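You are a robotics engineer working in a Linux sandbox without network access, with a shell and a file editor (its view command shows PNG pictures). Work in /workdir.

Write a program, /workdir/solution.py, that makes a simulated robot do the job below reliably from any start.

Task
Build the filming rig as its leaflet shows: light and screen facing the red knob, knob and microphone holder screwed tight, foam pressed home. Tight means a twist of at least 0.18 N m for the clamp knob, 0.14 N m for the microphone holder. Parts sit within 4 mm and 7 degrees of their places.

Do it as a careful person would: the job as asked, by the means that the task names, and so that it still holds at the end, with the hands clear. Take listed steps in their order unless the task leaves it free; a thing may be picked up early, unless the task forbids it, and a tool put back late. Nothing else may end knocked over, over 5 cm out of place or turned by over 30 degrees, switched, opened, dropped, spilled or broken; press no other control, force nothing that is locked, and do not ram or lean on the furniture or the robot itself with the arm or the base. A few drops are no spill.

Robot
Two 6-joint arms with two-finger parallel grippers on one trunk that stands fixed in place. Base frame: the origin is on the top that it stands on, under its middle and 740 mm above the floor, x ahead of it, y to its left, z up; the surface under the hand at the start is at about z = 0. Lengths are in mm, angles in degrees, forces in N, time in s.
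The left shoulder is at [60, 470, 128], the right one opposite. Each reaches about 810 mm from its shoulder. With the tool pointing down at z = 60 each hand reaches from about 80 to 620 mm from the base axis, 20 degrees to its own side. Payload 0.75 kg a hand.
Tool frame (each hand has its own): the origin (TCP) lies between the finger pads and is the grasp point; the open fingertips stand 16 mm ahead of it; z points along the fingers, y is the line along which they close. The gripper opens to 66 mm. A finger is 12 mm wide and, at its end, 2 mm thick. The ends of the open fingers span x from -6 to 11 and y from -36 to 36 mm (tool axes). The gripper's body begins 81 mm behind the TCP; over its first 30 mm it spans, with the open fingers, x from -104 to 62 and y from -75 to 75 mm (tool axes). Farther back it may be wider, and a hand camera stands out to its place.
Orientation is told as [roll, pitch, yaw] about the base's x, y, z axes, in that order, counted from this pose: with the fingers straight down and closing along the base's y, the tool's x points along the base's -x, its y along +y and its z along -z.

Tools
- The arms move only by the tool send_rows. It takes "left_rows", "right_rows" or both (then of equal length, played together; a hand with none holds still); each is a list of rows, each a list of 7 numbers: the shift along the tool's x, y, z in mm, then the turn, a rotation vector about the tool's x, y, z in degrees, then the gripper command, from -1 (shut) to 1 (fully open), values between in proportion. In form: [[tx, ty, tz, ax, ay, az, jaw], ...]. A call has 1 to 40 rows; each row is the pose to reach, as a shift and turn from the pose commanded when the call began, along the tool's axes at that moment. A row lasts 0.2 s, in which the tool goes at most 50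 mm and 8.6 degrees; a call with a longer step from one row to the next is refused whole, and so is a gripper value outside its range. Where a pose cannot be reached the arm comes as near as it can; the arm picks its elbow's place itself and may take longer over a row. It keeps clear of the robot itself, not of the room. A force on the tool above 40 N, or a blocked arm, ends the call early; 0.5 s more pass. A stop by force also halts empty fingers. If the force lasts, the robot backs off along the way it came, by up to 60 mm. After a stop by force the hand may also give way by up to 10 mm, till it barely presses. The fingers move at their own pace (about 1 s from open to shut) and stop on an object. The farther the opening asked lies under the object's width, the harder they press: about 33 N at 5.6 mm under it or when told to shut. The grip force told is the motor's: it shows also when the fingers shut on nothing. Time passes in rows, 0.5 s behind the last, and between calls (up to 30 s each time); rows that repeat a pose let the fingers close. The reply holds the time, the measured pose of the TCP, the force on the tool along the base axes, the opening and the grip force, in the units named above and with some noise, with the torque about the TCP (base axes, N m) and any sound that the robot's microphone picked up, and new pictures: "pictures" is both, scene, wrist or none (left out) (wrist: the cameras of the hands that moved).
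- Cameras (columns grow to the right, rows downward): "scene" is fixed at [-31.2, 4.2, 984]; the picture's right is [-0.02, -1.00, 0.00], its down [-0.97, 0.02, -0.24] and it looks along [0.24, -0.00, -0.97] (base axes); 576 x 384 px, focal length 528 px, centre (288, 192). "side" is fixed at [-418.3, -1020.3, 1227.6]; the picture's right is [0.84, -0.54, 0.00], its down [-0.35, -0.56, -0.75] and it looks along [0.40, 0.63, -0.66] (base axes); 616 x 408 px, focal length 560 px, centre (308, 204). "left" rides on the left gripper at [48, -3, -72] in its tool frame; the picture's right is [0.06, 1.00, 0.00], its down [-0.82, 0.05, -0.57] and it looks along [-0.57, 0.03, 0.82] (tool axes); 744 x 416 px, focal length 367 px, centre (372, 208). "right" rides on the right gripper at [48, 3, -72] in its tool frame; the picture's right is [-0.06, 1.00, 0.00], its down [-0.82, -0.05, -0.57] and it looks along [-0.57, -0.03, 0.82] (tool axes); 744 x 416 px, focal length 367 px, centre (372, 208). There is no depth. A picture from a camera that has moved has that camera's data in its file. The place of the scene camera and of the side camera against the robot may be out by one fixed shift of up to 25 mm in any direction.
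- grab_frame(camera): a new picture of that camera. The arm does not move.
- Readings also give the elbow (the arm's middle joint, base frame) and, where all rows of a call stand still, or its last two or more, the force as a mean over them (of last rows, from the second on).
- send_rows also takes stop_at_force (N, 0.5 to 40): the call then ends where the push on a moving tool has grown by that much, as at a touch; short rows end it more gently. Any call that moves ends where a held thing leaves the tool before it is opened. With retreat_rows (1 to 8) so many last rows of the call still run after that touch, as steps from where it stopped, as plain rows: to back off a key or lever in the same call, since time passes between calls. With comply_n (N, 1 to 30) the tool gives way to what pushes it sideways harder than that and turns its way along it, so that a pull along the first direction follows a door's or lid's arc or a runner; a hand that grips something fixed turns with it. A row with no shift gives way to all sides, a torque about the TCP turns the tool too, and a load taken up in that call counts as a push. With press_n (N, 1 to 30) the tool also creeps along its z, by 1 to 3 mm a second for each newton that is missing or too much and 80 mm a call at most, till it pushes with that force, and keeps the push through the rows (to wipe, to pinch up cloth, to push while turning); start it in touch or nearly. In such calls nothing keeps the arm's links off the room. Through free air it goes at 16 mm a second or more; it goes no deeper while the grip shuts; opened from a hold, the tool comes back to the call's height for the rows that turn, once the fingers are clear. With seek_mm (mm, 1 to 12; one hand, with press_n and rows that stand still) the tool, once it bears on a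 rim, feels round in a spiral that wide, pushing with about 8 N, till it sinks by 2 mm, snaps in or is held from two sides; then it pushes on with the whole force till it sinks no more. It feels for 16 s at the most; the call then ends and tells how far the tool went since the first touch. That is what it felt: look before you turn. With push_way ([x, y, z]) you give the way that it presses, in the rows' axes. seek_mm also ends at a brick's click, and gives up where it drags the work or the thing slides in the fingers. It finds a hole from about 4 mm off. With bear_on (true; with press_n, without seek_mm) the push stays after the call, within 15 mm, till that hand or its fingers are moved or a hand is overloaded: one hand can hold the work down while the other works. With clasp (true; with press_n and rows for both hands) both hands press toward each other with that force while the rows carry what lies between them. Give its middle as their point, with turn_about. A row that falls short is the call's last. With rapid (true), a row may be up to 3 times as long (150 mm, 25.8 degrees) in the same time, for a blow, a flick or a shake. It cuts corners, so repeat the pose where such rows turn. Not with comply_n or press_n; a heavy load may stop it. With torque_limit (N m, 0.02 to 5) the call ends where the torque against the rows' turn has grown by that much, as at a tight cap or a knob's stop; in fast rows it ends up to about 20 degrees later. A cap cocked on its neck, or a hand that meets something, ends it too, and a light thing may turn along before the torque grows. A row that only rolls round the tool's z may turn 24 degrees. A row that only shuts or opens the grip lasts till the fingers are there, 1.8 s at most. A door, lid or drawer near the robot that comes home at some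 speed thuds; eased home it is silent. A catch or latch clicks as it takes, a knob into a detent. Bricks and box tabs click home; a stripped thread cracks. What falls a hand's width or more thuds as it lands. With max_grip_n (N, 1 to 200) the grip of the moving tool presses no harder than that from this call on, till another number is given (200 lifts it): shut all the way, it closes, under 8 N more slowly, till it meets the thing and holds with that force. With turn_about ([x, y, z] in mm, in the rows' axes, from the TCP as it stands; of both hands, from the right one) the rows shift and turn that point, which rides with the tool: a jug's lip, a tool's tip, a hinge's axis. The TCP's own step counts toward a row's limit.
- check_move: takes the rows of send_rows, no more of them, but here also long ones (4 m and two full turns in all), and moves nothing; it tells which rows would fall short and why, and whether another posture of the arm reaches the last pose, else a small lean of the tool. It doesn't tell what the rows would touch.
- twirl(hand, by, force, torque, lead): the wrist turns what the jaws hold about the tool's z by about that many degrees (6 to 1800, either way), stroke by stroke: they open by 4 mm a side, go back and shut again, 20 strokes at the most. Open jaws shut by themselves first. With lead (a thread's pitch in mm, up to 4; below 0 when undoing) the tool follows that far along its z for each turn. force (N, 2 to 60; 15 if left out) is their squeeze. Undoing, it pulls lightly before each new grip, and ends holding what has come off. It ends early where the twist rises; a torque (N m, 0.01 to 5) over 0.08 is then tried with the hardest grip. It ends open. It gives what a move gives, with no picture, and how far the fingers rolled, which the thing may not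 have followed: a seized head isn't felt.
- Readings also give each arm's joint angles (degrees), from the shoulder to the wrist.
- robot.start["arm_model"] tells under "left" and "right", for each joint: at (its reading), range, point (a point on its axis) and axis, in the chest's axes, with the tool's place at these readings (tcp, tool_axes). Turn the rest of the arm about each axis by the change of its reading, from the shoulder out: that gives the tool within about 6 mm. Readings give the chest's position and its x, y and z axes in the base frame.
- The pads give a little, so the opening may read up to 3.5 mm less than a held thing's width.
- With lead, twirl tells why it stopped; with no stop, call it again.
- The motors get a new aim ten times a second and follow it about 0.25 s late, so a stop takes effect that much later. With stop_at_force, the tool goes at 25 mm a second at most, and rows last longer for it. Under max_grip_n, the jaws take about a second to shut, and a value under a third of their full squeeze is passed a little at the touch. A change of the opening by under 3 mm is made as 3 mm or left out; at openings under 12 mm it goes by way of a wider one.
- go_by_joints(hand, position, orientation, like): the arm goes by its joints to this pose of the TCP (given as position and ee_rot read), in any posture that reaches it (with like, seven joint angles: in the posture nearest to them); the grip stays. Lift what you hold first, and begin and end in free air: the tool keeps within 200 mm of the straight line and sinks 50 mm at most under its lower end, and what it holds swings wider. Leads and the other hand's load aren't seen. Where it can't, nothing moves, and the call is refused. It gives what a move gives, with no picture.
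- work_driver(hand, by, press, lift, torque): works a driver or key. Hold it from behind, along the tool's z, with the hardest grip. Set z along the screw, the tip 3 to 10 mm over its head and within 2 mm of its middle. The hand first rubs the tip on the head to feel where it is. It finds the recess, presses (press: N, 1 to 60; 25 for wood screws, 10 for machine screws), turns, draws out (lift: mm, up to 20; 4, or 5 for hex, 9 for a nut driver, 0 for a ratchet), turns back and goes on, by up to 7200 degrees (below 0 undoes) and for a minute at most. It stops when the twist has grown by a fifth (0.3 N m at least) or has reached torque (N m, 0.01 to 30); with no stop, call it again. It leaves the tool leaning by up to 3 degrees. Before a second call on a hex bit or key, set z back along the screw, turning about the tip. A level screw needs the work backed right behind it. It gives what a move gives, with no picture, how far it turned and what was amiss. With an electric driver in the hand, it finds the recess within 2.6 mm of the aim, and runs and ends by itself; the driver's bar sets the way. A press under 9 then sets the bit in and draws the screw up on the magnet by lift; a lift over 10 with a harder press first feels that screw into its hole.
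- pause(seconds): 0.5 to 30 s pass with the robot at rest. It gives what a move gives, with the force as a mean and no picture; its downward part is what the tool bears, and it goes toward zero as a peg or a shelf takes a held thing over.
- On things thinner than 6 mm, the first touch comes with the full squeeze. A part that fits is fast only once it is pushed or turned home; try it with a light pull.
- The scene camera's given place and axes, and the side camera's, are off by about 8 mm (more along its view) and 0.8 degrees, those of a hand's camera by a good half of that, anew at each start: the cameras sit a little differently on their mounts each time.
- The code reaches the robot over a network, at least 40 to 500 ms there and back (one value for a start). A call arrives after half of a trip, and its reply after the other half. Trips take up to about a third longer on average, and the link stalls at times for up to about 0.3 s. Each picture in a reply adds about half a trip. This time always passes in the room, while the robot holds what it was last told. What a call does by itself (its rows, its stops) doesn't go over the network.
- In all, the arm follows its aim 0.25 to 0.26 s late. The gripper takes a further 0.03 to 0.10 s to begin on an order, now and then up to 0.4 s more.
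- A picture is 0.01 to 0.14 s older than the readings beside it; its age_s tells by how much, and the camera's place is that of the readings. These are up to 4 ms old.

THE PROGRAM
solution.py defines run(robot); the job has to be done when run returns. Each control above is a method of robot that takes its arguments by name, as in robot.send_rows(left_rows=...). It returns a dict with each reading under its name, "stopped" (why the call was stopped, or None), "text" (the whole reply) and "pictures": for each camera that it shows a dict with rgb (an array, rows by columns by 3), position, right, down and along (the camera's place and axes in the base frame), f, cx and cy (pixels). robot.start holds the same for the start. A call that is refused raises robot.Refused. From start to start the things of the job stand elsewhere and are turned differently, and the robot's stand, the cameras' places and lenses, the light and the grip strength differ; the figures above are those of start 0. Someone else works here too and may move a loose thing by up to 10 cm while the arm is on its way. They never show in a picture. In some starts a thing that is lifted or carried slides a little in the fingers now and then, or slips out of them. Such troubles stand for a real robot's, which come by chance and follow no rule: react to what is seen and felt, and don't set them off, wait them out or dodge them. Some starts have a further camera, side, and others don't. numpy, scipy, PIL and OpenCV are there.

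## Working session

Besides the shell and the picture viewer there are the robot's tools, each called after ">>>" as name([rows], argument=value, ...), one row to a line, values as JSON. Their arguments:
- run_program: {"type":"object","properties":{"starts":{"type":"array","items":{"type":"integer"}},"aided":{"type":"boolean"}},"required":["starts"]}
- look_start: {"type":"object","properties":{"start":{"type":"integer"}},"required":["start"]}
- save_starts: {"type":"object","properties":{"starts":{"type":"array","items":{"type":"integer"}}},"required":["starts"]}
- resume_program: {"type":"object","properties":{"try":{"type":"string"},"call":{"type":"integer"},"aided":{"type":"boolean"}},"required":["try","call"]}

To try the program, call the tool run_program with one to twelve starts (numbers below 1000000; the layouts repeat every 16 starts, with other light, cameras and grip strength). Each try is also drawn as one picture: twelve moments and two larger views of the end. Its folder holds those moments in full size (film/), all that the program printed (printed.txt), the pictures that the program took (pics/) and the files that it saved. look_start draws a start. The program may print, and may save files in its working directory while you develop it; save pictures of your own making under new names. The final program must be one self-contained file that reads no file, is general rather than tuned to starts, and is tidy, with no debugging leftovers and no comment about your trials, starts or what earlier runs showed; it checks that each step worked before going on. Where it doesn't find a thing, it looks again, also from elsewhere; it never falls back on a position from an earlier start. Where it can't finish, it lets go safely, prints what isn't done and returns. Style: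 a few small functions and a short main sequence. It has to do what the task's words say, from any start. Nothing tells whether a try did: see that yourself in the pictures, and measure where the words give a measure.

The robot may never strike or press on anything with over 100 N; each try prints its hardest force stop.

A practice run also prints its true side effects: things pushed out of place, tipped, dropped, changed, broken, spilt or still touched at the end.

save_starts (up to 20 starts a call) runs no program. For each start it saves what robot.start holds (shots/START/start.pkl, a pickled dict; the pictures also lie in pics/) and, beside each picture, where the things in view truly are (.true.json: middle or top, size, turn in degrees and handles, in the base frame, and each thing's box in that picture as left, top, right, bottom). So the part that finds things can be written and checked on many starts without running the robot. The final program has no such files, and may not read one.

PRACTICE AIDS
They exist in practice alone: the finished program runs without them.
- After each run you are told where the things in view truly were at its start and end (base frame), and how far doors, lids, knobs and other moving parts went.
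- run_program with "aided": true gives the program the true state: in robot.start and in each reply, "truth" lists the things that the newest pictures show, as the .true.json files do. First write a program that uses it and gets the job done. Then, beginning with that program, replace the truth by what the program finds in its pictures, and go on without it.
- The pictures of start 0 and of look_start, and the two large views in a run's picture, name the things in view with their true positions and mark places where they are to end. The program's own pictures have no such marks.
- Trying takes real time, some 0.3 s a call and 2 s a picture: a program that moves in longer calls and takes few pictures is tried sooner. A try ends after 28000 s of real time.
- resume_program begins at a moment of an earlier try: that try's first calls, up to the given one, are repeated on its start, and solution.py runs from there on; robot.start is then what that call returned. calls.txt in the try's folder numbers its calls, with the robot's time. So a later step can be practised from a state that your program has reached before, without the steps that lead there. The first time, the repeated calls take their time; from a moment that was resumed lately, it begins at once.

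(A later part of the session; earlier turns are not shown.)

```bash
cd /workdir && cat src/e_find.py src/f_plan.py src/g_grasp.py
```

```text
# ---------------------------------------------------------------- finding things anywhere on the table

CELL = 6
CELLS = np.stack(np.meshgrid(np.arange(-160, 740, CELL), np.arange(-620, 620, CELL), [0.0], indexing="ij"), -1)[:, :, 0]
MIDFIELD = CELLS[36:104:4, 30:-30:4].reshape(-1, 3)


def ground(scene, points, apart=()):
    """The height of what lies under points: the table, the base or the board."""
    height = np.zeros(points.shape[:-1])
    for thing in scene.things["base"], scene.things["board"]:
        if thing.parent and thing not in apart:
            plate = thing.solids[0]
            height[np.all(np.abs(apply(inv(thing.pose()), points)[..., :2]) < plate.high[:2], -1)] = plate.high[2]
    return height


def room_round(things, points):
    """How far points are from the nearest of the things, up to 90 mm."""
    least = np.full(len(points), 90.0)
    for thing in things:
        local = apply(inv(thing.pose()), points)
        near = norm(local - thing.middle, axis=1) < thing.radius + 80
        for solid in thing.solids if near.any() else ():
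            least[near] = np.minimum(least[near], solid.distance(local[near]))
    return least


def resting(thing, tilt):
    """The pose of a thing that rests with this tilt, its middle over the origin."""
    T = turn(tilt)
    return shift(*-apply(T, thing.middle)[:2], -apply(T, thing.skin)[:, 2].min()) @ T


class Clue:
    """What one picture tells about where a thing is."""

    def __init__(self, scene, picture, thing):
        self.picture, self.back = picture, inv(picture.pose())
        self.blockers = scene.blockers(picture, *thing.family())
        bare = apply(self.back, MIDFIELD)
        bare = bare[in_sight(picture, bare, self.blockers)]
        wood = picture.rgb[picture.pixels(picture.project(bare))] if len(bare) > 20 else picture.rgb.reshape(-1, 3)
        warmth = wood[:, 0] / (wood[:, 2] + 20)
        wood = np.median(wood[warmth >= np.percentile(warmth, 30)], 0)
        c = np.log(cv2.GaussianBlur(picture.rgb, (0, 0), 0.8) / wood + 0.04)
        self.tint = np.dstack([c[..., 0] - c[..., 1], c[..., 2] - c[..., 1], c.mean(2)])
        self.alike = self.coloured(thing.name)

    def coloured(self, name):
        return np.any([cv2.inRange(self.tint, *np.transpose(box).astype(float)) for box in COLOURS[name]], 0)

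    def shows(self, points):
        return in_sight(self.picture, apply(self.back, points), self.blockers)

    def matches(self, points):
        points = apply(self.back, points)
        return self.alike[self.picture.pixels(self.picture.project(points))] & self.picture.holds(points)

    def rate(self, solids, T, moves, slack):
        """How well edges and colours suit solids at pose T after each of the moves, and how much that counts."""
        picture, scale = self.picture, self.picture.f / norm(apply(self.back, T[:3, 3]))
        edge = outline(picture, solids, self.back @ T, self.blockers, 5)
        if len(edge[0]) < 8:
            return np.zeros(len(moves)), 0.0
        points, ways, out = edge[:, ::len(edge[0]) // 120 + 1] @ T[:3, :3].T
        points = points + T[:3, 3] + moves[:, None]
        normals = picture.normals(apply(self.back, points[len(moves) // 2]), ways @ self.back[:3, :3].T)
        edges = picture.closeness(picture.project(apply(self.back, points)), normals, 2.5 + slack * scale).mean(1)
        rim = out.any(1)
        step = out[rim] * (2.5 / scale + slack)
        colour = self.matches(points[:, rim] - step) * (1 - 0.7 * self.matches(points[:, rim] + step))
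        return edges * (0.3 + 0.7 * np.sqrt(colour.sum(1) / (rim.sum() + 1))), np.sqrt(len(edge[0]))


def likely_spots(scene, thing, clues, rest):
    """The places where a blob of the thing's colour and size shows in most pictures, the best first."""
    size = np.ptp(apply(rest, thing.skin), axis=0)
    floor = CELLS + ground(scene, CELLS, [thing])[..., None] * Z * (thing.radius < 120)
    cells = floor + Z * np.median(apply(rest, thing.skin)[:, 2])
    matches = np.array([clue.matches(cells) for clue in clues])
    open_to = matches.sum(0) >= min(2, 1 + len(clues) // 8)
    open_to[open_to] = Balls(STAND).distance(cells[open_to]) > 8
    if scene.things["leaflet"].parent and thing.name != "leaflet":
        behind = apply(inv(scene.things["leaflet"].pose()), cells)
        open_to &= (behind[..., 1] < -12) | (np.abs(behind[..., 0]) > 222) & (behind[..., 1] < 150)
    open_to[open_to] = room_round(set(scene.known()) - set(thing.family()), cells[open_to]) > 2
    shown = np.array([clue.shows(cells[open_to]) for clue in clues])
    share = np.zeros(open_to.shape)
    share[open_to] = ((matches[:, open_to] & shown).sum(0) / (shown.sum(0) + 0.12 * len(clues))) ** 2
    blur = np.sqrt(size[0] * size[1]) / 3.5 / CELL
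    blob = cv2.GaussianBlur(share, (0, 0), blur) - 2 * cv2.GaussianBlur(share, (0, 0), 3 * blur)
    peaks = (blob == cv2.dilate(blob, np.ones((2 * int(1.5 * blur) + 3,) * 2))) & (blob > max(0.15 * blob.max(), 0.01))
    return floor[peaks][np.argsort(-blob[peaks])[:6]]


def search(scene, thing, pictures, rests):
    """The resting pose of a thing that suits the pictures best, and its rating (0 to 1)."""
    clues, back = [Clue(scene, picture, thing) for picture in pictures], inv(thing.pose())
    solids = [Placed(solid, back @ kin.pose()) for kin in thing.family() for solid in kin.solids]
    others = set(scene.known()) - set(thing.family())
    grid = np.array(list(itertools.product(range(-5, 6), range(-5, 6), [0]))) / 5

    def rated(views, rest, spot, yaw, span):
        ratings, counts = zip(*[clue.rate(solids, shift(spot) @ turn(Z * yaw) @ rest, grid * span, span / 5)
                                for clue in views])
        rating = np.array(counts) @ ratings / (sum(counts) + 2)
        return rating.max(), spot + grid[rating.argmax()] * span, yaw

    best = 0.0, np.eye(4)
    for tilt, period in rests:
        rest = resting(thing, tilt)
        for spot in likely_spots(scene, thing, clues, rest):
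            probes = apply(shift(spot) @ rest, thing.skin[::4])
            views = sorted(clues, key=lambda c: -c.shows(probes).mean() * c.picture.f / norm(apply(c.back, spot)))[:5]
            span, step = 0.4 * thing.radius + 8, 15
            tries = [rated(views[:3], rest, spot, yaw, span) for yaw in range(0, period, step)]
            for keep in (3, 2, 2):
                span, step = max(span / 3, 3), step / 2.5
                tries = [max((rated(views, rest, at, yaw + k * step, span) for k in ((-1, 0, 1) if period > 1 else [0])),
                             key=first) for _, at, yaw in sorted(tries, key=first)[-keep:]]
            rating, at, yaw = max(tries, key=first)
            rating *= room_round(others, apply(shift(at) @ turn(Z * yaw) @ rest, thing.skin)).min() > -4
            log("    spot", thing.name, tilt, at, yaw, rating)  # DEV
            best = max(best, (rating, shift(at) @ turn(Z * yaw) @ rest), key=first)
            if rating > 0.55:
                break
    return best


# ---------------------------------------------------------------- keeping clear

class NoWay(Setback):
    """A hand can't get to a posture."""


class Room:
    """All that one hand has to keep clear of. A load is a thing and its pose in the hand."""

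    def __init__(self, scene, hand, apart=(), others=None):
        self.hand, things = hand, [thing for thing in scene.known() if thing not in apart]
        self.load = [apply(thing.local, thing.skin) for thing in things if thing.parent is hand]
        self.things = [thing for thing in things if thing.parent is not hand]
        self.bodies = [scene.other(hand).body()] if others is None else others
        leaflet = scene.things["leaflet"]
        self.wall = leaflet.pose()[0, 3] + 200 if leaflet.parent else 560

    def distance(self, points):
        """How far points are from the table, the wall, the robot's stand and the things."""
        flat = points.reshape(-1, 3)
        each = flat[:, 2], self.wall - flat[:, 0], Balls(STAND).distance(flat), room_round(self.things, flat)
        return np.min(each, 0).reshape(points.shape[:-1])

    def clearance(self, q, gap=None):
        """The free space round arm, hand and load for each set of joint angles."""
        centres, radii = self.hand.balls(q, max(self.hand.arm.gap, self.hand.arm.opening) if gap is None else gap)
        own = norm(centres[:, -16:-12, None] - centres[:, None, -11:-8], axis=3).min((1, 2)) - 50
        for points in self.load:
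            centres = np.hstack([centres, apply(self.hand.pose_at(np.atleast_2d(q)), points)])
            radii = np.r_[radii, np.zeros(len(points))]
        least = self.distance(centres)
        for body in self.bodies:
            least = np.minimum(least, body.distance(centres.reshape(-1, 3)).reshape(least.shape) - 0.5 * radii)
        return np.where(own < 0, own, (least - radii).min(1))

    def passable(self, a, b, margin):
        """Whether the straight way between two postures keeps a margin, which may shrink toward its ends."""
        path = resample([a, b], 18)
        free, gone = self.clearance(path), 3.0 * np.arange(len(path))
        return np.all(free > np.minimum(np.minimum(free[0] + gone, free[-1] + gone[::-1]), margin) - 3.1)

    def route(self, start, goal):
        """Postures that lead from start to goal."""
        random = np.random.default_rng(0)
        for margin, count in ((28, 14), (28, 50), (16, 80)):
            if self.passable(start, goal, margin):
                return [goal]
            sides = []
            for end in (start, goal):
                raised = self.hand.joints_for(np.array([shift(Z * h) @ self.hand.pose_at(end) for h in (50, 100, 170)]))
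                stops = raised[random.integers(3, size=count)] + random.normal(size=(count, 6)) * [10, 10, 12, 12, 12, 20]
                stops = np.clip(np.vstack([raised, stops - [0, 8, 0, 0, 0, 0]]), *JOINT_RANGE)
                sides.append([end] + [q for q in stops[self.clearance(stops) > margin] if self.passable(end, q, margin)])
            pairs = sorted(itertools.product(*sides), key=lambda pair: len(resample([start, *pair, goal], 10)))
            for a, b in pairs[:6 * count]:
                if self.passable(a, b, margin):
                    return [a, b, goal]
        raise NoWay(f"the {self.hand.name} hand has no free way")


def travel(scene, hand, q):
    if spare_range(q) < -4:
        raise NoWay(f"the {hand.name} hand can't reach that far")
    hand.arm.follow(Room(scene, hand).route(hand.arm.q, q))


def upright(x, y, z, yaw, lean=0):
    """A tool pose with the fingers down, leaning toward the heading that its camera looks along."""
    return shift(x, y, z) @ turn(Z * yaw) @ turn(Y * (180 - lean))


def parking(hand):
    return hand.joints_for(upright(290, 490 * SIDE[hand.name], 320, -90 * SIDE[hand.name]))


def viewpoints(scene, hand, point, distances, others=None):
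    """Free postures from which a hand's camera has a point in the part of its picture that no finger hides."""
    cameras = np.array([shift(point) @ turn(Z * yaw) @ turn(X * (slope + 90)) @ turn(Z * roll) @ shift(0, 0, -distance)
                        @ turn(X * -12) for yaw in range(0, 360, 20) for slope in (25, 40, 55, 70)
                        for roll in (0, 180) for distance in distances])
    q = hand.joints_for(cameras @ inv(hand.camera.local))
    q = q[spare_range(q) > 0]
    return q[Room(scene, hand, others=others).clearance(q) > 35] if len(q) else q


# ---------------------------------------------------------------- choosing grasps

# Each part's place on the base, and how far above it the part first meets what takes it.
SEATS = {
    "cradle": (shift(-30, -52, DECK), 18),
    "knob": (shift(-30, -52, DECK + 6), 12),
    "holder": (shift(92, 0, DECK), 10),
    "post": (shift(-30, 48, DECK), 28.3),
    "ring": (shift(-30, 48, DECK + 73), 22),
    "phone": (shift(-30, -0.4, DECK + 6), 28),
    "microphone": (shift(92, 0, DECK + 24), 40),
    "foam": (shift(92, 0, DECK + 87), 26),
}
# How far above its seat a screwed part's thread begins, and the twist (N m) from which it is tight.
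THREADS = {"knob": (6, 0.18), "holder": (4, 0.14)}
ROUND_PARTS = ("knob", "holder", "microphone", "foam")
BACK_OFF, LIFT = 55, 45
Grasp = collections.namedtuple("Grasp", "pose width cost")
Leg = collections.namedtuple("Leg", "hand grasp start end")


def pinches(point, closing, ways, width, depth, cost=0.0):
    """Grasps that close along one axis on a point, the fingertips reaching depth past it; ways are (way, cost)."""
    for (way, extra), side in itertools.product(ways, (1, -1)):
        T = shift(point)
        T[:3, :3] = np.c_[np.cross(side * closing, way), side * closing, way]
        yield Grasp(T @ shift(-3 * (depth < 15), 0, depth - 15.5), width, cost + extra)


def fan(axis, angles, dear=60.0, middle=-Z):
    """Ways to come in that lean from the middle one; a lean of dear degrees costs 1."""
    return [(turn(axis * a)[:3, :3] @ middle, abs(a) / dear) for a in angles]


def all_grasps(name):
    leans = range(-90, 91, 15)
    if name == "cradle":
        yield from pinches((0, 59.2, 28), Y, fan(Y, leans), 5, 14)
        yield from pinches((0, 20, 4), X, fan(X, range(-180, 180, 30)), 50, 2, 3)
        yield from pinches((0, -8, 2.75), Z, fan(Z, leans[::2], 90, Y), 5.5, 10, 3)
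        for x in (-18, 18):
            yield from pinches((x, 25, 2.75), Z, fan(Z, leans[2:-2:2], 90, -np.sign(x) * X), 5.5, 10, 3)
    if name == "knob":
        yield from pinches(24.5 * Z, Y, fan(Y, [0]), 27, 15.5)
        yield from pinches(20.5 * Z, Y, fan(Y, range(15, 166, 15)), 27, 6, 0.5)
        yield from pinches(6 * Z, Y, fan(Y, range(0, 46, 15), 60, Z), 17.6, 4, 2)
    if name == "holder":
        yield from pinches(54 * Z, Y, fan(Y, [0]), 29, 15.5)
        yield from pinches(51 * Z, Y, fan(Y, range(30, 91, 10), 200), 29, 7, 0.5)
        yield from pinches(14 * Z, Y, fan(Y, range(0, 91, 30), 200, Z), 23.5, 6, 1.5)
    if name == "post":
        yield from pinches(84 * Z, Y, fan(Y, leans[6:]), 16, 12)
        yield from pinches(75 * Z, Y, fan(Y, leans[8:]), 16, 1, 1)
    if name == "ring":
        for angle in range(-120, 121, 20):
            spoke = turn(Y * angle)[:3, 2]
            point, cost = 98 * Z + 61 * spoke, 2.5 * abs(spoke[0])
            yield from pinches(point, Y, fan(Y, range(-60, 61, 20), 90, -spoke), 20, 9, cost)
            for face in (1, -1):
                yield from pinches(point, spoke, fan(spoke, range(-40, 41, 20), 90, face * Y), 23, 5, cost + 0.6)
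    if name == "phone":
        for x in range(-60, 61, 12):
            yield from pinches((x, 0, 60), Y, fan(Y, leans, 150), 9, 12, abs(x) / 25)
    if name == "microphone":
        yield from pinches(71.5 * Z, Y, fan(Y, leans[6:]), 26, 5)
        yield from pinches(52 * Z, Y, fan(Y, (90, 105)), 20, 7)
        yield from pinches(61.5 * Z, Y, fan(Y, leans[8:11]), 34, 8, 1)
    if name == "foam":
        yield from pinches(19 * Z, Y, fan(Y, leans[6:]), 42, 8)


@functools.cache
def grasps_of(thing):
    """The grasps in which nothing but the fingertips touches the thing."""
    def fits(grasp):
        fingers = apply(grasp.pose, finger_balls(grasp.width)[:, :3])
        return all((solid.distance(fingers) > finger_balls(0)[:, 3] - 1.2).all()
                   and (solid.distance(apply(grasp.pose, HAND_BALLS[:, :3])) > HAND_BALLS[:, 3] + 7).all()
                   for solid in thing.solids)

    return [grasp for grasp in all_grasps(thing.name) if fits(grasp)]


def likenesses(thing):
    """The turns that leave a thing looking the same."""
    if thing.name == "post":
        return np.array([turn(Z * a) @ flip for a in (0, 90, 180, 270) for flip in (np.eye(4), shift(95 * Z) @ turn(180 * X))])
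    return np.array([turn(Z * a) for a in range(0, 360, 15 if thing.name in ROUND_PARTS else 360)])


def rate_grasps(scene, hand, thing, pose, rise, grasps):
    """What each grasp costs (rows) on each likeness of the thing at a pose (columns), if it is lifted by rise."""
    room, alike = Room(scene, hand, [thing], others=[]), pose @ likenesses(thing)
    costs = np.full((len(grasps), len(alike)), np.inf)
    for row, grasp in zip(costs, grasps):
        T = alike @ grasp.pose
        q = hand.joints_for(np.vstack([T, T @ shift(-0.4 * BACK_OFF * Z), T @ shift(-BACK_OFF * Z),
                                       shift(0.5 * rise * Z) @ T, shift(rise * Z) @ T])).reshape(5, -1, 6)
        spare = spare_range(q).min(0)
        fine = (spare > 0) & (np.ptp(q, axis=0).max(1) < 70)
        if fine.any():
            opened = room.clearance(q[:3, fine].reshape(-1, 6), min(grasp.width + 12, WIDEST)).reshape(3, -1)
            free = np.vstack([opened, room.clearance(q[3:, fine].reshape(-1, 6), grasp.width).reshape(2, -1)])
            tight = 5 / np.maximum(free[0], 0.1) + 16 / np.maximum(free[1:].min(0), 0.1)
            row[fine] = np.where(free.min(0) > 1.5, grasp.cost / 2 + tight + 5 / (spare[fine] + 2), np.inf)
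    return costs, alike


def best_holds(scene, thing, pose, rise, usable=None):
    """For each hand and grasp that will do, the least cost and the likeness of the pose that has it."""
    holds = {}
    for hand in scene.hands:
        keys = [k for k in range(len(grasps_of(thing))) if usable is None or (hand, k) in usable]
        costs, alike = rate_grasps(scene, hand, thing, pose, rise, [grasps_of(thing)[k] for k in keys])
        holds.update({(hand, k): (row.min(), alike[row.argmin()]) for k, row in zip(keys, costs) if row.min() < np.inf})
    return holds


def cheapest_leg(thing, starts, ends):
    legs = [(starts[key][0] + ends[key][0], Leg(key[0], grasps_of(thing)[key[1]], starts[key][1], ends[key][1]))
            for key in starts if key in ends]
    return min(legs, key=first, default=(np.inf, None))


def ways_by_table(scene, thing, picks, places):
    """Plans that stand the thing on a free spot of the table and take it anew."""
    spots, room = MIDFIELD, Room(scene, scene.hands[0], [thing])
    free = np.minimum(room_round(room.things, spots + 10 * Z), Balls(STAND).distance(spots))
    merit = np.minimum(free, 75) - 0.06 * norm(spots - [290, 0.3 * thing.centre()[1], 0], axis=1)
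    for _ in range(3):
        spot = spots[np.where(free > thing.radius, merit, -np.inf).argmax()]
        merit[norm(spots - spot, axis=1) < 110] -= 1000
        for yaw in range(0, *{"cradle": (360, 45), "post": (90, 30)}.get(thing.name, (1, 1))):
            stops = best_holds(scene, thing, shift(spot) @ turn(Z * yaw) @ resting(thing, 0 * X), LIFT, {*picks, *places})
            (a, out), (b, on) = cheapest_leg(thing, picks, stops), cheapest_leg(thing, stops, places)
            yield a + b + 1, [out, on]


def ways_by_air(scene, thing, picks, places):
    """Plans that pass the thing from one hand to the other."""
    grasps, pairs = grasps_of(thing), []
    for giver, x, yaw, tilt in itertools.product(scene.hands, (240, 330), range(0, 360, 30), (0, 90)):
        pose, sides = shift(x, 0, 330) @ turn(Z * yaw) @ turn(X * tilt) @ shift(-thing.middle), []
        for hand, holds in (giver, picks), (scene.other(giver), places):
            keys = sorted((k for owner, k in holds if owner is hand), key=lambda k: holds[hand, k][0])[:40]
            side = [(holds[hand, k][0] + grasps[k].cost / 2, k, T) for k in keys for T in pose @ likenesses(thing)[::3]]
            if side:
                T = np.array([T @ grasps[k].pose for _, k, T in side])
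                spare = np.minimum(*[spare_range(hand.joints_for(T @ shift(-back * Z))) for back in (0, BACK_OFF)])
                side = [(cost + 5 / (s + 2), k, T) for (cost, k, T), s in zip(side, spare) if s > 3]
            sides.append(sorted(side, key=first)[:25])
        pairs += [(a[0] + b[0] + 2 + tilt / 60, giver, a[1:], b[1:]) for a, b in itertools.product(*sides)
                  if norm(apply(a[2] @ grasps[a[1]].pose, -80 * Z) - apply(b[2] @ grasps[b[1]].pose, -80 * Z)) > 150]
    for cost, giver, (i, given), (k, taken) in sorted(pairs, key=first)[:1500]:
        taker = scene.other(giver)
        q = giver.joints_for(given @ grasps[i].pose), taker.joints_for(taken @ grasps[k].pose)
        room = Room(scene, taker, [thing], others=[giver.body(q[0], grasps[i].width + 12)])
        if room.clearance(q[1], grasps[k].width + 20) > 12 and Room(scene, giver, [thing], []).clearance(q[0]) > 25:
            yield cost, [Leg(giver, grasps[i], picks[giver, i][1], given), Leg(taker, grasps[k], taken, places[taker, k][1])]
            return


def plan_legs(scene, thing):
    """How to bring a thing to its seat: in one go, or with a new grasp on the way."""
    seat, depth = SEATS[thing.name]
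    picks = best_holds(scene, thing, thing.pose(), LIFT)
    places = best_holds(scene, thing, scene.things["base"].pose() @ seat, depth + 20)
    cost, leg = cheapest_leg(thing, picks, places)
    plans = [(cost, [leg])]
    if cost > 5.5 and thing.name not in ("ring", "phone"):
        plans += ways_by_table(scene, thing, picks, places)
    if min(plans, key=first)[0] > (7 if thing.name in ("ring", "phone") else 14):
        plans += ways_by_air(scene, thing, picks, places)
    cost, legs = min(plans, key=first)
    log("plan", thing.name, len(picks), len(places), np.array([p[0] for p in plans]))  # DEV
    if cost == np.inf:
        raise Setback(f"no hand can bring the {thing.name} to its place")
    return legs
```

```bash
cd /workdir && cat src/h_look.py src/i_handle.py; cat dev/debug.py dev/r1.py dev/mk.sh dev/pr.sh dev/sub.py dev/mont.py
```

```text
# ---------------------------------------------------------------- looking round

ROUND = [(280, 270, -90, 0), (150, 160, -10, 0), (370, 190, -170, -10), (270, -20, 90, -28), (330, 240, -110, 22),
         (200, 380, 0, 0)]
LOOSE = ("foam", "knob", "cradle", "microphone", "holder")


class Lost(Setback):
    """A thing isn't where it was thought to be."""

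    def __init__(self, thing):
        super().__init__(f"the {thing.name} isn't where it was")
        self.thing = thing


def park(scene, hand):
    if np.abs(hand.arm.q - parking(hand)).max() > 6:
        travel(scene, hand, parking(hand))
        hand.arm.reset_aim()
        log("  parked", hand.name, hand.arm.aim - hand.arm.q)  # DEV


def wake(scene):
    """Takes the hands out of the way and learns from the fingers how their cameras sit."""
    for hand in scene.hands:
        hand.arm.follow([hand.arm.q + [0, -12, 0, 0, 8, 0], parking(hand)])
        for opening in (20, WIDEST):
            hand.arm.grip(opening)
            fit(scene.take(hand.camera), hand, [], 0.4)


def landmarks(scene):
    return [thing for thing in scene.known() if thing.name in ("base", "board")]


def look_from(scene, hand, q):
    """A list with the picture from a posture, empty if there is no way to it."""
    with contextlib.suppress(NoWay):
        travel(scene, hand, q)
        picture = scene.take(hand.camera)
        scene.study(picture)
        return [picture]
    return []


def look_round(scene):
    """Pictures of the whole table from both hands."""
    pictures = []
    for hand in scene.hands:
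        park(scene, scene.other(hand))
        for x, y, yaw, lean in ROUND:
            q = hand.joints_for(upright(x, y * SIDE[hand.name], 320, yaw * SIDE[hand.name], lean))
            if spare_range(q) > 0 and Room(scene, hand).clearance(q) > 25:
                pictures += look_from(scene, hand, q)
        park(scene, hand)
    return pictures


def find(scene, thing, pictures, rests, least=0.45):
    """Searches the pictures for a thing and, if it shows well enough, takes it to be there."""
    thing.parent = None
    rating, pose = search(scene, thing, pictures, rests)
    log("find", thing.name, rating, pose[:3, 3], rotvec(pose))  # DEV
    if rating > least:
        thing.put(scene.table, pose, (3, 3, 0.2, 0, 0, 3), shift(apply(pose, thing.middle)))
    return rating > least


def look_about(scene, point):
    """Pictures of one place, from sides as different as the hands can reach."""
    pictures = []
    for hand in scene.hands:
        park(scene, scene.other(hand))
        postures = viewpoints(scene, hand, point, (300, 380))
        eyes = (hand.pose_at(postures) @ hand.camera.local)[:, :3, 3] if len(postures) else np.zeros((0, 3))
        novelty = np.where(eyes[:, 2] > 270, 1000 - norm(eyes - point, axis=1), 0)
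        for _ in range(3):
            if novelty.max(initial=0) > 90:
                pictures += look_from(scene, hand, postures[novelty.argmax()])
                novelty = np.minimum(novelty, norm(eyes - eyes[novelty.argmax()], axis=1))
        park(scene, hand)
    return pictures


def find_again(scene, thing):
    """Looks for a thing that isn't where it was: first round that place, then everywhere."""
    last, thing.parent = thing.centre() * [1, 1, 0], None
    pictures = look_about(scene, last) + [scene.take(camera) for camera in scene.cameras]
    if not find(scene, thing, pictures, RESTS[thing.name]):
        find(scene, thing, pictures + look_round(scene), RESTS[thing.name], 0.38)


def take_stock(scene):
    things = scene.things
    for name, pose in STORED.items():
        things[name].put(things["board"], pose, (0.5, 0.5, 0.3, 1, 1, 1))
    pictures = [scene.take(camera) for camera in scene.cameras]
    for name in "base", "board":
        if find(scene, things[name], pictures[:1], RESTS[name], 0.3):
            things[name].put(scene.table, things[name].local, (60, 60, 0, 0, 0, 6))
    for picture in pictures:
        scene.study(picture, landmarks(scene))
    pictures += look_round(scene)
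    for name in ("leaflet", *LOOSE):
        find(scene, things[name], pictures, RESTS[name][:2 if name in ("holder", "microphone") else 1])


def watch(scene, hand, thing, point, postures):
    """Takes the idle hand to where its camera sees the lower end of the other hand's load, and what is under it."""
    worker = scene.other(hand)
    bodies = [worker.body(q, WIDEST) for q in postures]
    probes = point + np.array(list(itertools.product((-14, 0, 14), (-14, 0, 14), (-12, 0, 12))))
    own_view = unit(point - worker.camera.pose()[:3, 3])
    solids = [Placed(solid, other.pose()) for other in scene.known() if other is not thing for solid in other.solids]
    views = []
    for q in viewpoints(scene, hand, point, (170, 220, 290), bodies):
        eye = (hand.pose_at(q) @ hand.camera.local)[:3, 3]
        hidden = np.any([solid.hides(probes, eye, 0) for solid in [*solids, worker.body(), Balls(STAND)]], 0).mean()
        view = unit(point - eye)
        merit = (1 - hidden) ** 2 * (norm(view[:2]) + norm(np.cross(view, own_view))) / (norm(point - eye) + 100)
        views.append((merit * (1 - np.abs(q - hand.arm.q).max() / 900), q))
    for merit, q in sorted(views, key=first)[:-4:-1]:
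        with contextlib.suppress(NoWay):
            travel(scene, hand, q)
            return True
    return False


# ---------------------------------------------------------------- fine moves

def settle(hand, goal, point, way, within):
    """Comes at a tool pose again and again from the same side, till a point of the tool is on its line."""
    arm, q = hand.arm, hand.joints_for(goal)
    if spare_range(q) < -4:
        raise Setback(f"the {hand.name} hand can't reach that far")
    back = hand.joints_for(shift(-8 * way) @ goal) - q
    back += np.sign(back) * [1, 2, 1.3, 1.1, 1.1, 1]
    again = np.abs(q - arm.settled_at)[:5].max() < 8
    aim = q + (arm.lead if again else SAG - FRICTION * np.sign(back))
    for k in range(10):
        arm.must(arm.send([aim + back * share for share in (0.7, 1, 1, 0.5, 0.2, 0.07, 0, 0)]))
        miss = apply(hand.pose(), point) - apply(goal, point)
        log("  settle", miss, arm.aim - arm.q)  # DEV
        if norm(np.cross(miss, way)) < within * (1 + 0.1 * k) and abs(miss @ way) < 3:
            break
        aim = aim + (1 if norm(miss) > 2.2 else 0.5) * (q - arm.q)
    arm.settled_at, arm.lead = q, arm.aim - arm.q


def slide(hand, move, step=4.0, roll=0.0, **options):
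    """Shifts the tool straight and rolls it, in rows of so many mm or degrees, keeping the lead that its aim has."""
    arm, start = hand.arm, hand.pose()
    shares = np.r_[np.linspace(0, 1, min(int(max(norm(move), abs(roll)) / step) + 2, 40))[1:], 1]
    q = hand.joints_for(np.array([shift(share * move) @ start for share in shares]))
    return arm.send(arm.aim + wrap(q - arm.q) + np.outer(shares * roll, ROLL), **options)


def sink(hand, depth, lag):
    """Lowers the tool by depth, or till it stays lag behind its aim; tells how far behind it is then."""
    top, gone = hand.pose()[2, 3], 0
    while True:
        sunk = top - hand.pose()[2, 3]
        if sunk > depth - 1 or gone - sunk > lag:
            return gone - sunk
        hand.arm.must(slide(hand, -2.5 * Z, 1.3))
        gone += 2.5
        log("  sink", gone, top - hand.pose()[2, 3], hand.arm.force, told(hand.arm.reply))  # DEV


def draw_back(hand, move, speed=12):
    hand.arm.follow([hand.joints_for(shift(share * move) @ hand.pose()) for share in (0.3, 0.6, 1)], speed)


# ---------------------------------------------------------------- taking and letting go

def look_at_load(scene, hand, thing, cameras):
    """Measures anew how a thing sits in the fingers."""
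    pictures = [scene.take(camera) for camera in cameras]
    for slip in 2, 7:
        thing.loosen((slip, 0.2, slip, 0.5, 2.5 * slip, 0.5), hand.pose())
        shares = [scene.study(picture) for picture in pictures]
        if max(share.get(thing, 0) for share in shares) >= MATCH:
            return shares
    raise Setback(f"the {thing.name} can't be made out in the fingers")


def approach(scene, hand, thing, grasp):
    """Puts the open fingers round a thing."""
    hand.arm.opening = min(grasp.width + 14, WIDEST)
    travel(scene, hand, hand.joints_for(thing.pose() @ grasp.pose @ shift(-BACK_OFF * Z)))
    if thing.parent is scene.table:
        thing.loosen((4, 4, 0, 0, 0, 4), shift(thing.centre()))
    if scene.look(hand.camera).get(thing, 0) < MATCH:
        raise Lost(thing)
    way = (thing.pose() @ grasp.pose)[:3, 2]
    hand.arm.follow([hand.joints_for(thing.pose() @ grasp.pose @ shift(-38 * Z))])
    if scene.look(hand.camera).get(thing, 1) < 0.7 * MATCH:
        raise Lost(thing)
    settle(hand, thing.pose() @ grasp.pose @ shift(-25 * Z), 0 * Z, way, 1.0)
    hand.arm.must(slide(hand, (thing.pose() @ grasp.pose)[:3, 3] - hand.pose()[:3, 3]))
    log("at grasp", untwist(inv(thing.pose() @ grasp.pose) @ hand.pose()), hand.arm.force)  # DEV


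def take_hold(scene, hand, thing, grasp):
    """Shuts the fingers on a thing, which centres it between them."""
    hand.arm.grip(0)
    log("gripped", thing.name, hand.arm.gap, grasp.width, hand.arm.reply[hand.name + "_grip_force"])  # DEV
    if not 0.4 * grasp.width < hand.arm.gap < grasp.width + 9:
        hand.arm.grip(min(grasp.width + 14, WIDEST))
        draw_back(hand, -BACK_OFF * hand.pose()[:3, 2])
        raise Lost(thing)
    thing.attach(hand)
    thing.loosen((1, 5, 1, 5, 3, 5), hand.pose())
    points, closing = apply(grasp.pose, [(0, 0, 8), (30, 0, 8), (0, 0, 38)]), thing.local[1, :3]
    thing.tell(np.c_[np.tile(closing, (3, 1)), np.radians(np.cross(points, closing))],
               -apply(thing.local, points)[:, 1], (0.4, 0.7, 0.7))


def let_go(scene, hand):
    hand.arm.grip(min(hand.arm.gap + 15, WIDEST))
    draw_back(hand, -BACK_OFF * hand.pose()[:3, 2], 16)
    scene.jolt()


def pick(scene, hand, thing, grasp):
    """Takes a thing from where it lies, or from the other hand."""
    other = scene.other(hand)
    handed = thing.parent is other
    if not handed:
        park(scene, other)
    approach(scene, hand, thing, grasp)
    take_hold(scene, hand, thing, grasp)
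    if handed:
        let_go(scene, other)
        park(scene, other)
    else:
        draw_back(hand, LIFT * Z)
        scene.jolt()
    look_at_load(scene, hand, thing, [hand.camera])
    log("lifted", untwist(thing.local @ grasp.pose), hand.arm.gap)  # DEV


def set_down(scene, hand, thing, pose):
    travel(scene, hand, hand.joints_for(shift(30 * Z) @ pose @ inv(thing.local)))
    look_at_load(scene, hand, thing, [hand.camera])
    settle(hand, shift(7 * Z) @ pose @ inv(thing.local), 0 * Z, -Z, 3)
    slide(hand, sink(hand, 14, 2.5) * Z)
    thing.attach(scene.table)
    let_go(scene, hand)
    thing.put(scene.table, shift(*(thing.pose() - pose)[:2, 3], 0) @ pose, (3, 3, 0.2, 0, 0, 3))


# ---------------------------------------------------------------- fitting parts to the rig

def misfit(thing, target):
    """How far a thing is beside a pose and above it, and by what angle it is off."""
    off = untwist(inv(target) @ thing.pose())
    return norm(off[:2]), off[2], norm(off[3:5] if thing.name in ROUND_PARTS else off[3:])


def line_up(scene, hand, thing, seat, height, cameras):
    """Brings the load to a height straight over its seat."""
    base = scene.things["base"]
    for k in range(6):
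        shares = look_at_load(scene, hand, thing, cameras)
        if max(share.get(part, 0) for share in shares for part in base.family()) < MATCH:
            raise Lost(base)
        beside, above, angle = misfit(thing, base.pose() @ seat)
        log("hover", untwist(inv(base.pose() @ seat) @ thing.pose()), "in hand", untwist(thing.local))  # DEV
        if k and beside < 0.6 + 0.1 * k and angle < 1.5:
            return
        settle(hand, shift(height * Z) @ base.pose() @ seat @ inv(thing.local), thing.local[:3, 3], -Z, 0.5)


def insert(scene, hand, thing, seat):
    """Lowers the load into its seat on the base, while the other hand watches."""
    base, helper, entry = scene.things["base"], scene.other(hand), SEATS[thing.name][1]
    rest = THREADS[thing.name][0] if thing.name in THREADS else 0
    seated = base.pose() @ seat @ inv(thing.local)
    postures = hand.joints_for(np.array([shift((entry + 20) * Z) @ seated, seated, seated @ shift(-BACK_OFF * Z)]))
    travel(scene, hand, postures[0])
    cameras = [hand.camera] + [helper.camera] * watch(scene, helper, thing, apply(base.pose() @ seat, entry * Z), postures)
    for _ in range(4):
        line_up(scene, hand, thing, seat, entry + 6, cameras)
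        lag = sink(hand, misfit(thing, base.pose() @ seat)[1] - rest + 5, 3 if thing.name != "foam" else 9)
        slide(hand, max(lag - 1, 0) * Z)
        scene.jolt()
        look_at_load(scene, hand, thing, cameras)
        beside, above, angle = misfit(thing, base.pose() @ seat)
        log("lowered", untwist(inv(base.pose() @ seat) @ thing.pose()), "in hand", untwist(thing.local))  # DEV
        if above < rest + 2 or thing.name in ("foam", "microphone"):
            break
        draw_back(hand, (entry + 10 - above) * Z)
    else:
        raise Setback(f"the {thing.name} doesn't go in")
    thing.attach(base)
    let_go(scene, hand)
    thing.loosen((1.5, 1.5, 2, 2, 2, 2))
    for camera in cameras:
        scene.look(camera)
    log("placed", untwist(inv(base.pose() @ seat) @ thing.pose()))  # DEV


def widest_roll(scene, hand, thing, grasp):
    """For a hand that stands over a thing: a merit, and the widest range in which its last joint can roll."""
    room, angles = Room(scene, hand, [thing], []), np.arange(-150, 151, 10)
    postures = hand.joints_for(np.array([thing.pose() @ grasp.pose @ shift(-back * Z) for back in (0, BACK_OFF)]))
    postures[:, 5] = 0
    free = np.all([room.clearance(q + np.outer(angles, ROLL), grasp.width + 16) > 3 for q in postures], 0)
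    runs = [[angle for angle, _ in run] for fine, run in itertools.groupby(zip(angles, free), lambda a: a[1]) if fine]
    run = max(runs, key=len, default=[0])
    low, high = run[0] + 10, run[-1] - 10
    return (high - low) * np.clip(spare_range(postures).min() + 3, 0, 20), low, high


def screw(scene, thing):
    """Turns a thing down its thread, stroke by stroke, till it is tight."""
    base, seat, torque = scene.things["base"], SEATS[thing.name][0], THREADS[thing.name][1]
    thing.put(base, shift(misfit(thing, base.pose() @ seat)[1] * Z) @ seat, (0.5, 0.5, 1.5, 2, 2, 0))
    grasp = grasps_of(thing)[0]
    (merit, low, high), hand = max(((widest_roll(scene, hand, thing, grasp), hand) for hand in scene.hands), key=first)
    log("screw", hand.name, merit, low, high)  # DEV
    if merit <= 0:
        raise Setback(f"no hand has room to turn the {thing.name}")
    arm, q = hand.arm, hand.joints_for(thing.pose() @ grasp.pose)
    grasp = grasp._replace(pose=grasp.pose @ turn(Z * (low - q[5])))
    park(scene, scene.other(hand))
    approach(scene, hand, thing, grasp)
    for stroke in range(int(3300 / (high - low)) + 1):
        arm.grip(0)
        slide(hand, -1.5 * Z)
        stopped = slide(hand, -Z * (high - low) / 360, 7, high - low, torque_limit=torque + 0.04)["stopped"]
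        log("stroke", stroke, arm.q[5], arm.aim[5] - arm.q[5], tau(arm)[5], arm.force, (inv(base.pose() @ seat) @ hand.pose())[:3, 3])  # DEV
        if stopped:
            for _ in range(4):
                slide(hand, 0 * Z, 1, 1)
                log("  nip", arm.q[5], arm.aim[5] - arm.q[5], tau(arm)[5], told(arm.reply))  # DEV
            slide(hand, 0 * Z, 3, arm.q[5] - arm.aim[5])
            break
        arm.grip(grasp.width + 16)
        slide(hand, 2 * Z, 20, low - arm.q[5])
        settle(hand, base.pose() @ seat @ grasp.pose @ shift(-2 * Z), 0 * Z, -Z, 0.8)
    let_go(scene, hand)
    thing.put(base, seat, (0.3, 0.3, 2, 0.5, 0.5, 0))
    scene.look(hand.camera)
    log("screwed", untwist(inv(base.pose() @ seat) @ thing.pose()))  # DEV


def bring(scene, thing):
    """Carries out a plan, as far as the rig or a stop on the table."""
    legs, base = plan_legs(scene, thing), scene.things["base"]
    seat, pose = inv(base.pose()) @ legs[-1].end, thing.pose()
    for leg in legs:
        log("leg", leg.hand.name, untwist(leg.grasp.pose), leg.end[:3, 3])  # DEV
        if thing.parent is not leg.hand:
            thing.rebase(inv(pose) @ leg.start)
            pick(scene, leg.hand, thing, leg.grasp)
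        pose = leg.end
        if leg is legs[-1]:
            insert(scene, leg.hand, thing, seat)
        elif pose[2, 3] < 50:
            set_down(scene, leg.hand, thing, pose)
        else:
            travel(scene, leg.hand, leg.hand.joints_for(pose @ inv(thing.local)))
            look_at_load(scene, leg.hand, thing, [leg.hand.camera])



# ---------------------------------------------------------------- DEV
import pickle,os,time,json,traceback
np.set_printoptions(suppress=True,linewidth=220,precision=2)
TRUE={'filming rig base':'base','parts board':'board','leaflet':'leaflet','phone cradle':'cradle','clamp knob':'knob','microphone holder':'holder','square post':'post','ring light':'ring','phone':'phone','microphone':'microphone','foam cover':'foam'}
class Dev: n=0;pic=None;marks=[];truth={};calls=0;t=0;draw=True;tag=''
def flush():
    p=Dev.pic
    if p is None: return
    line=' '.join('%s %.2f/%d%s'%(n[:4],s,len(uv),'!%d'%su if su>16 else '') for n,uv,g,s,su in Dev.marks)
    print('  pic',getattr(p,'n',0),p.camera.name,line)
    if Dev.draw:
        im=np.ascontiguousarray(np.clip(255*(p.rgb/255)**0.8,0,255).astype(np.uint8)[...,::-1]);im=cv2.resize(im,None,fx=2,fy=2,interpolation=cv2.INTER_CUBIC)
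        for n,uv,g,s,su in Dev.marks:
            for a,b in zip(uv,g): cv2.circle(im,tuple(np.round((a*2+.5)*16).astype(int)),18,(0,255,0) if b>.5 else (0,255,255) if b>0 else (0,0,255),-1,cv2.LINE_AA,4)
        os.makedirs('dbg',exist_ok=True);cv2.imwrite('v%03d.jpg'%getattr(p,'n',0),im,[1,85])
    Dev.pic=None;Dev.marks=[]
def note(picture,thing,points,good,share,surprise):
    if picture is not Dev.pic: flush()
    Dev.pic=picture;Dev.marks.append((thing.name,picture.project(points),good,share,surprise))
def log(*a): flush();print('[%d %.0fs]'%(Dev.calls,Dev.t),*[round(float(x),2) if isinstance(x,(float,np.floating)) else x for x in a])
class Spy:
    def __init__(s,r): s.r=r;s.start=r.start;s.Refused=r.Refused;s.tape=[];s.see(r.start)
    def see(s,o):
        for t in o.get('truth') or []:
            if t['name'] in TRUE: Dev.truth[TRUE[t['name']]]=t
        Dev.t=o.get('t',Dev.t)
    def __getattr__(s,k):
        def f(**kw):
            try: o=getattr(s.r,k)(**kw)
            except s.Refused as e: s.tape.append((k,kw,str(e)));raise
            s.see(o);Dev.calls+=1;s.tape.append((k,kw,o))
            if o.get('stopped'): log('STOP',k,o['stopped'])
            return o
        return f
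_take=Scene.take
def take2(self,camera):
    p=_take(self,camera);Dev.n+=1;p.n=Dev.n;return p
Scene.take=take2
def true_pose(thing,t=None):
    t=t or Dev.truth[thing.name];R=turn(Z*t['yaw'])
    if thing.name=='leaflet': return shift(*t['centre'][:2],0)@R@shift(0,-96,1.5)@turn(X*-30.3)
    if t['tilt']>60: R=turn(Z*(t['yaw']+180))@turn(Y*t['tilt']);return shift(t['centre'])@R@shift(-thing.middle)
    return shift(*t['centre'][:2],t['foot_top_z'][0])@R@shift(-thing.middle*[1,1,0])
def checkpoint(scene,label,extra=None):
    B=scene.table.belief;F=B.frames
    D=dict(cov=B.cov,frames=[(F.index(f.parent) if f.parent else None,f.local,{k:v for k,v in f.__dict__.items() if k in('offsets','seen_at','done','grasp_')}) for f in F],arms=[(h.arm.aim,h.arm.opening) for h in scene.hands],label=label,extra=extra)
    o=scene.robot.pause(seconds=0.5);D['key']=(o['t'],o['left_position'],o['right_position'])
    for h in scene.hands: h.arm.read(o)
    D['calls']=Dev.calls;D['n']=Dev.n
    pickle.dump(D,open('ck_%d.pkl'%Dev.calls,'wb'));log('CHECKPOINT',label)
def restore(robot):
    import glob
    o=robot.start
    if o['t']==0: return Scene(robot),None
    for f in sorted(glob.glob('/workdir/runs/*/ck_*.pkl'),key=os.path.getmtime)[::-1]:
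        D=pickle.load(open(f,'rb'))
        if abs(D['key'][0]-o['t'])<1.5 and norm(np.r_[D['key'][1],D['key'][2]]-np.r_[o['left_position'],o['right_position']])<2: break
    else: raise Exception('no checkpoint %s'%o['t'])
    o['pictures']={n:dict(position=0*X,right=X,down=Y,along=Z) for n in ('scene','side')[:len(D['frames'])-18]};scene=Scene(robot)
    B=scene.table.belief;F=B.frames;B.cov=D['cov'];assert len(F)==len(D['frames'])
    for fr,(p,l,x) in zip(F,D['frames']): fr.parent=None if p is None else F[p];fr.local=l;fr.__dict__.update(x)
    for h,a in zip(scene.hands,D['arms']): h.arm.aim,h.arm.opening=a[:2]
    Dev.calls=D['calls'];Dev.n=D['n'];log('RESTORED',f,D['label']);return scene,D
def errors(scene):
    out=[]
    for t in scene.known():
        if t.name in Dev.truth and t.name!='leaflet': out.append('%s %s'%(t.name[:4],(t.centre()-Dev.truth[t.name]['centre']).round(0)))
    log('errors',*out)
def told(o): return ' | '.join(l for l in o['text'].split('\n') if not l.startswith(('left_','right_','chest','t:','right joints','left joints')))
def jac(A):
    T=forward(A.q)[0];d=forward(A.q+0.01*np.eye(6))[0]
    return np.c_[(d[:,:3,3]-T[:3,3])/1000,np.radians(rotvec(d@inv(T)))]/np.radians(0.01)
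def tau(A): return jac(A)@np.r_[A.force,A.torque]
def run(robot):
    robot=Spy(robot)
    try:
        scene,D=restore(robot)
        if not D:
            wake(scene);take_stock(scene);errors(scene)
        base=scene.things['base']
        for name,(seat,depth) in SEATS.items():
            thing=scene.things[name]
            if thing.parent is base: continue
            checkpoint(scene,name)
            for _ in range(3):
                try: bring(scene,thing);break
                except Lost as e: log(e);find_again(scene,e.thing)
            if name in THREADS: screw(scene,thing)
            errors(scene)
            if name==LAST: checkpoint(scene,'end');break
    except Exception: flush();traceback.print_exc(file=__import__('sys').stdout)
    flush();print(time.process_time());print(' '*3000)
LAST='foam'
#!/bin/bash
cd /workdir && cat src/[a-z]_*.py dev/debug.py dev/$1.py > solution.py && python -m py_compile solution.py && echo built
#!/bin/bash
# pr.sh RUN [from-pattern]
cut -c1-${W:-260} /workdir/runs/$1/printed.txt | grep -v '^ *$' | grep -v ' spot ' | if [ -n "$2" ]; then sed -n "/$2/,\$p"; else cat; fi
def sub(f,*pairs):
    import glob
    f=glob.glob('/workdir/src/'+f+'_*.py')[0] if len(f)==1 else '/workdir/'+f
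    s=open(f).read()
    for a,b in zip(pairs[::2],pairs[1::2]):
        assert s.count(a)==1,(s.count(a),a)
        s=s.replace(a,b)
    open(f,'w').write(s)
def redo(f,head,new):
    """replace the def/class starting with head up to the next one of the same indent"""
    import glob,re
    f=glob.glob('/workdir/src/'+f+'_*.py')[0] if len(f)==1 else '/workdir/'+f
    L=open(f).read().split('\n');I=[i for i,l in enumerate(L) if l.lstrip().startswith(head)];assert len(I)==1,(head,I)
    i=I[0];ind=len(L[i])-len(L[i].lstrip());j=i+1
    while j<len(L) and (not L[j].strip() or len(L[j])-len(L[j].lstrip())>ind or L[j].strip() in('}',']',')')): j+=1
    while not L[j-1].strip(): j-=1
    L[i:j]=new.strip('\n').split('\n') if new else []
    open(f,'w').write('\n'.join(L))
import sys,cv2,numpy as np
# usage: mont.py out cols scale rot files...
out,cols,scale,rot=sys.argv[1],int(sys.argv[2]),float(sys.argv[3]),int(sys.argv[4])
ims=[]
for f in sys.argv[5:]:
    crop=None
    if '@' in f:
        f,c=f.split('@');crop=[int(x) for x in c.split(',')]
    im=cv2.imread(f)
    if crop: im=im[crop[1]:crop[3],crop[0]:crop[2]]
    if rot: im=im[::-1,::-1]
    im=cv2.resize(im,None,fx=scale,fy=scale,interpolation=cv2.INTER_CUBIC if scale>1 else cv2.INTER_AREA)
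    cv2.putText(im,'/'.join(f.split('/')[-1:])[:-4],(3,14),0,0.5,(0,255,255),1)
    ims.append(im)
h=max(i.shape[0] for i in ims);w=max(i.shape[1] for i in ims)
ims=[np.pad(i,((0,h-i.shape[0]),(0,w-i.shape[1]),(0,0))) for i in ims]
while len(ims)%cols: ims.append(ims[0]*0)
cv2.imwrite('/workdir/view/'+out+'.png',np.vstack([np.hstack(ims[i:i+cols]) for i in range(0,len(ims),cols)]))
```

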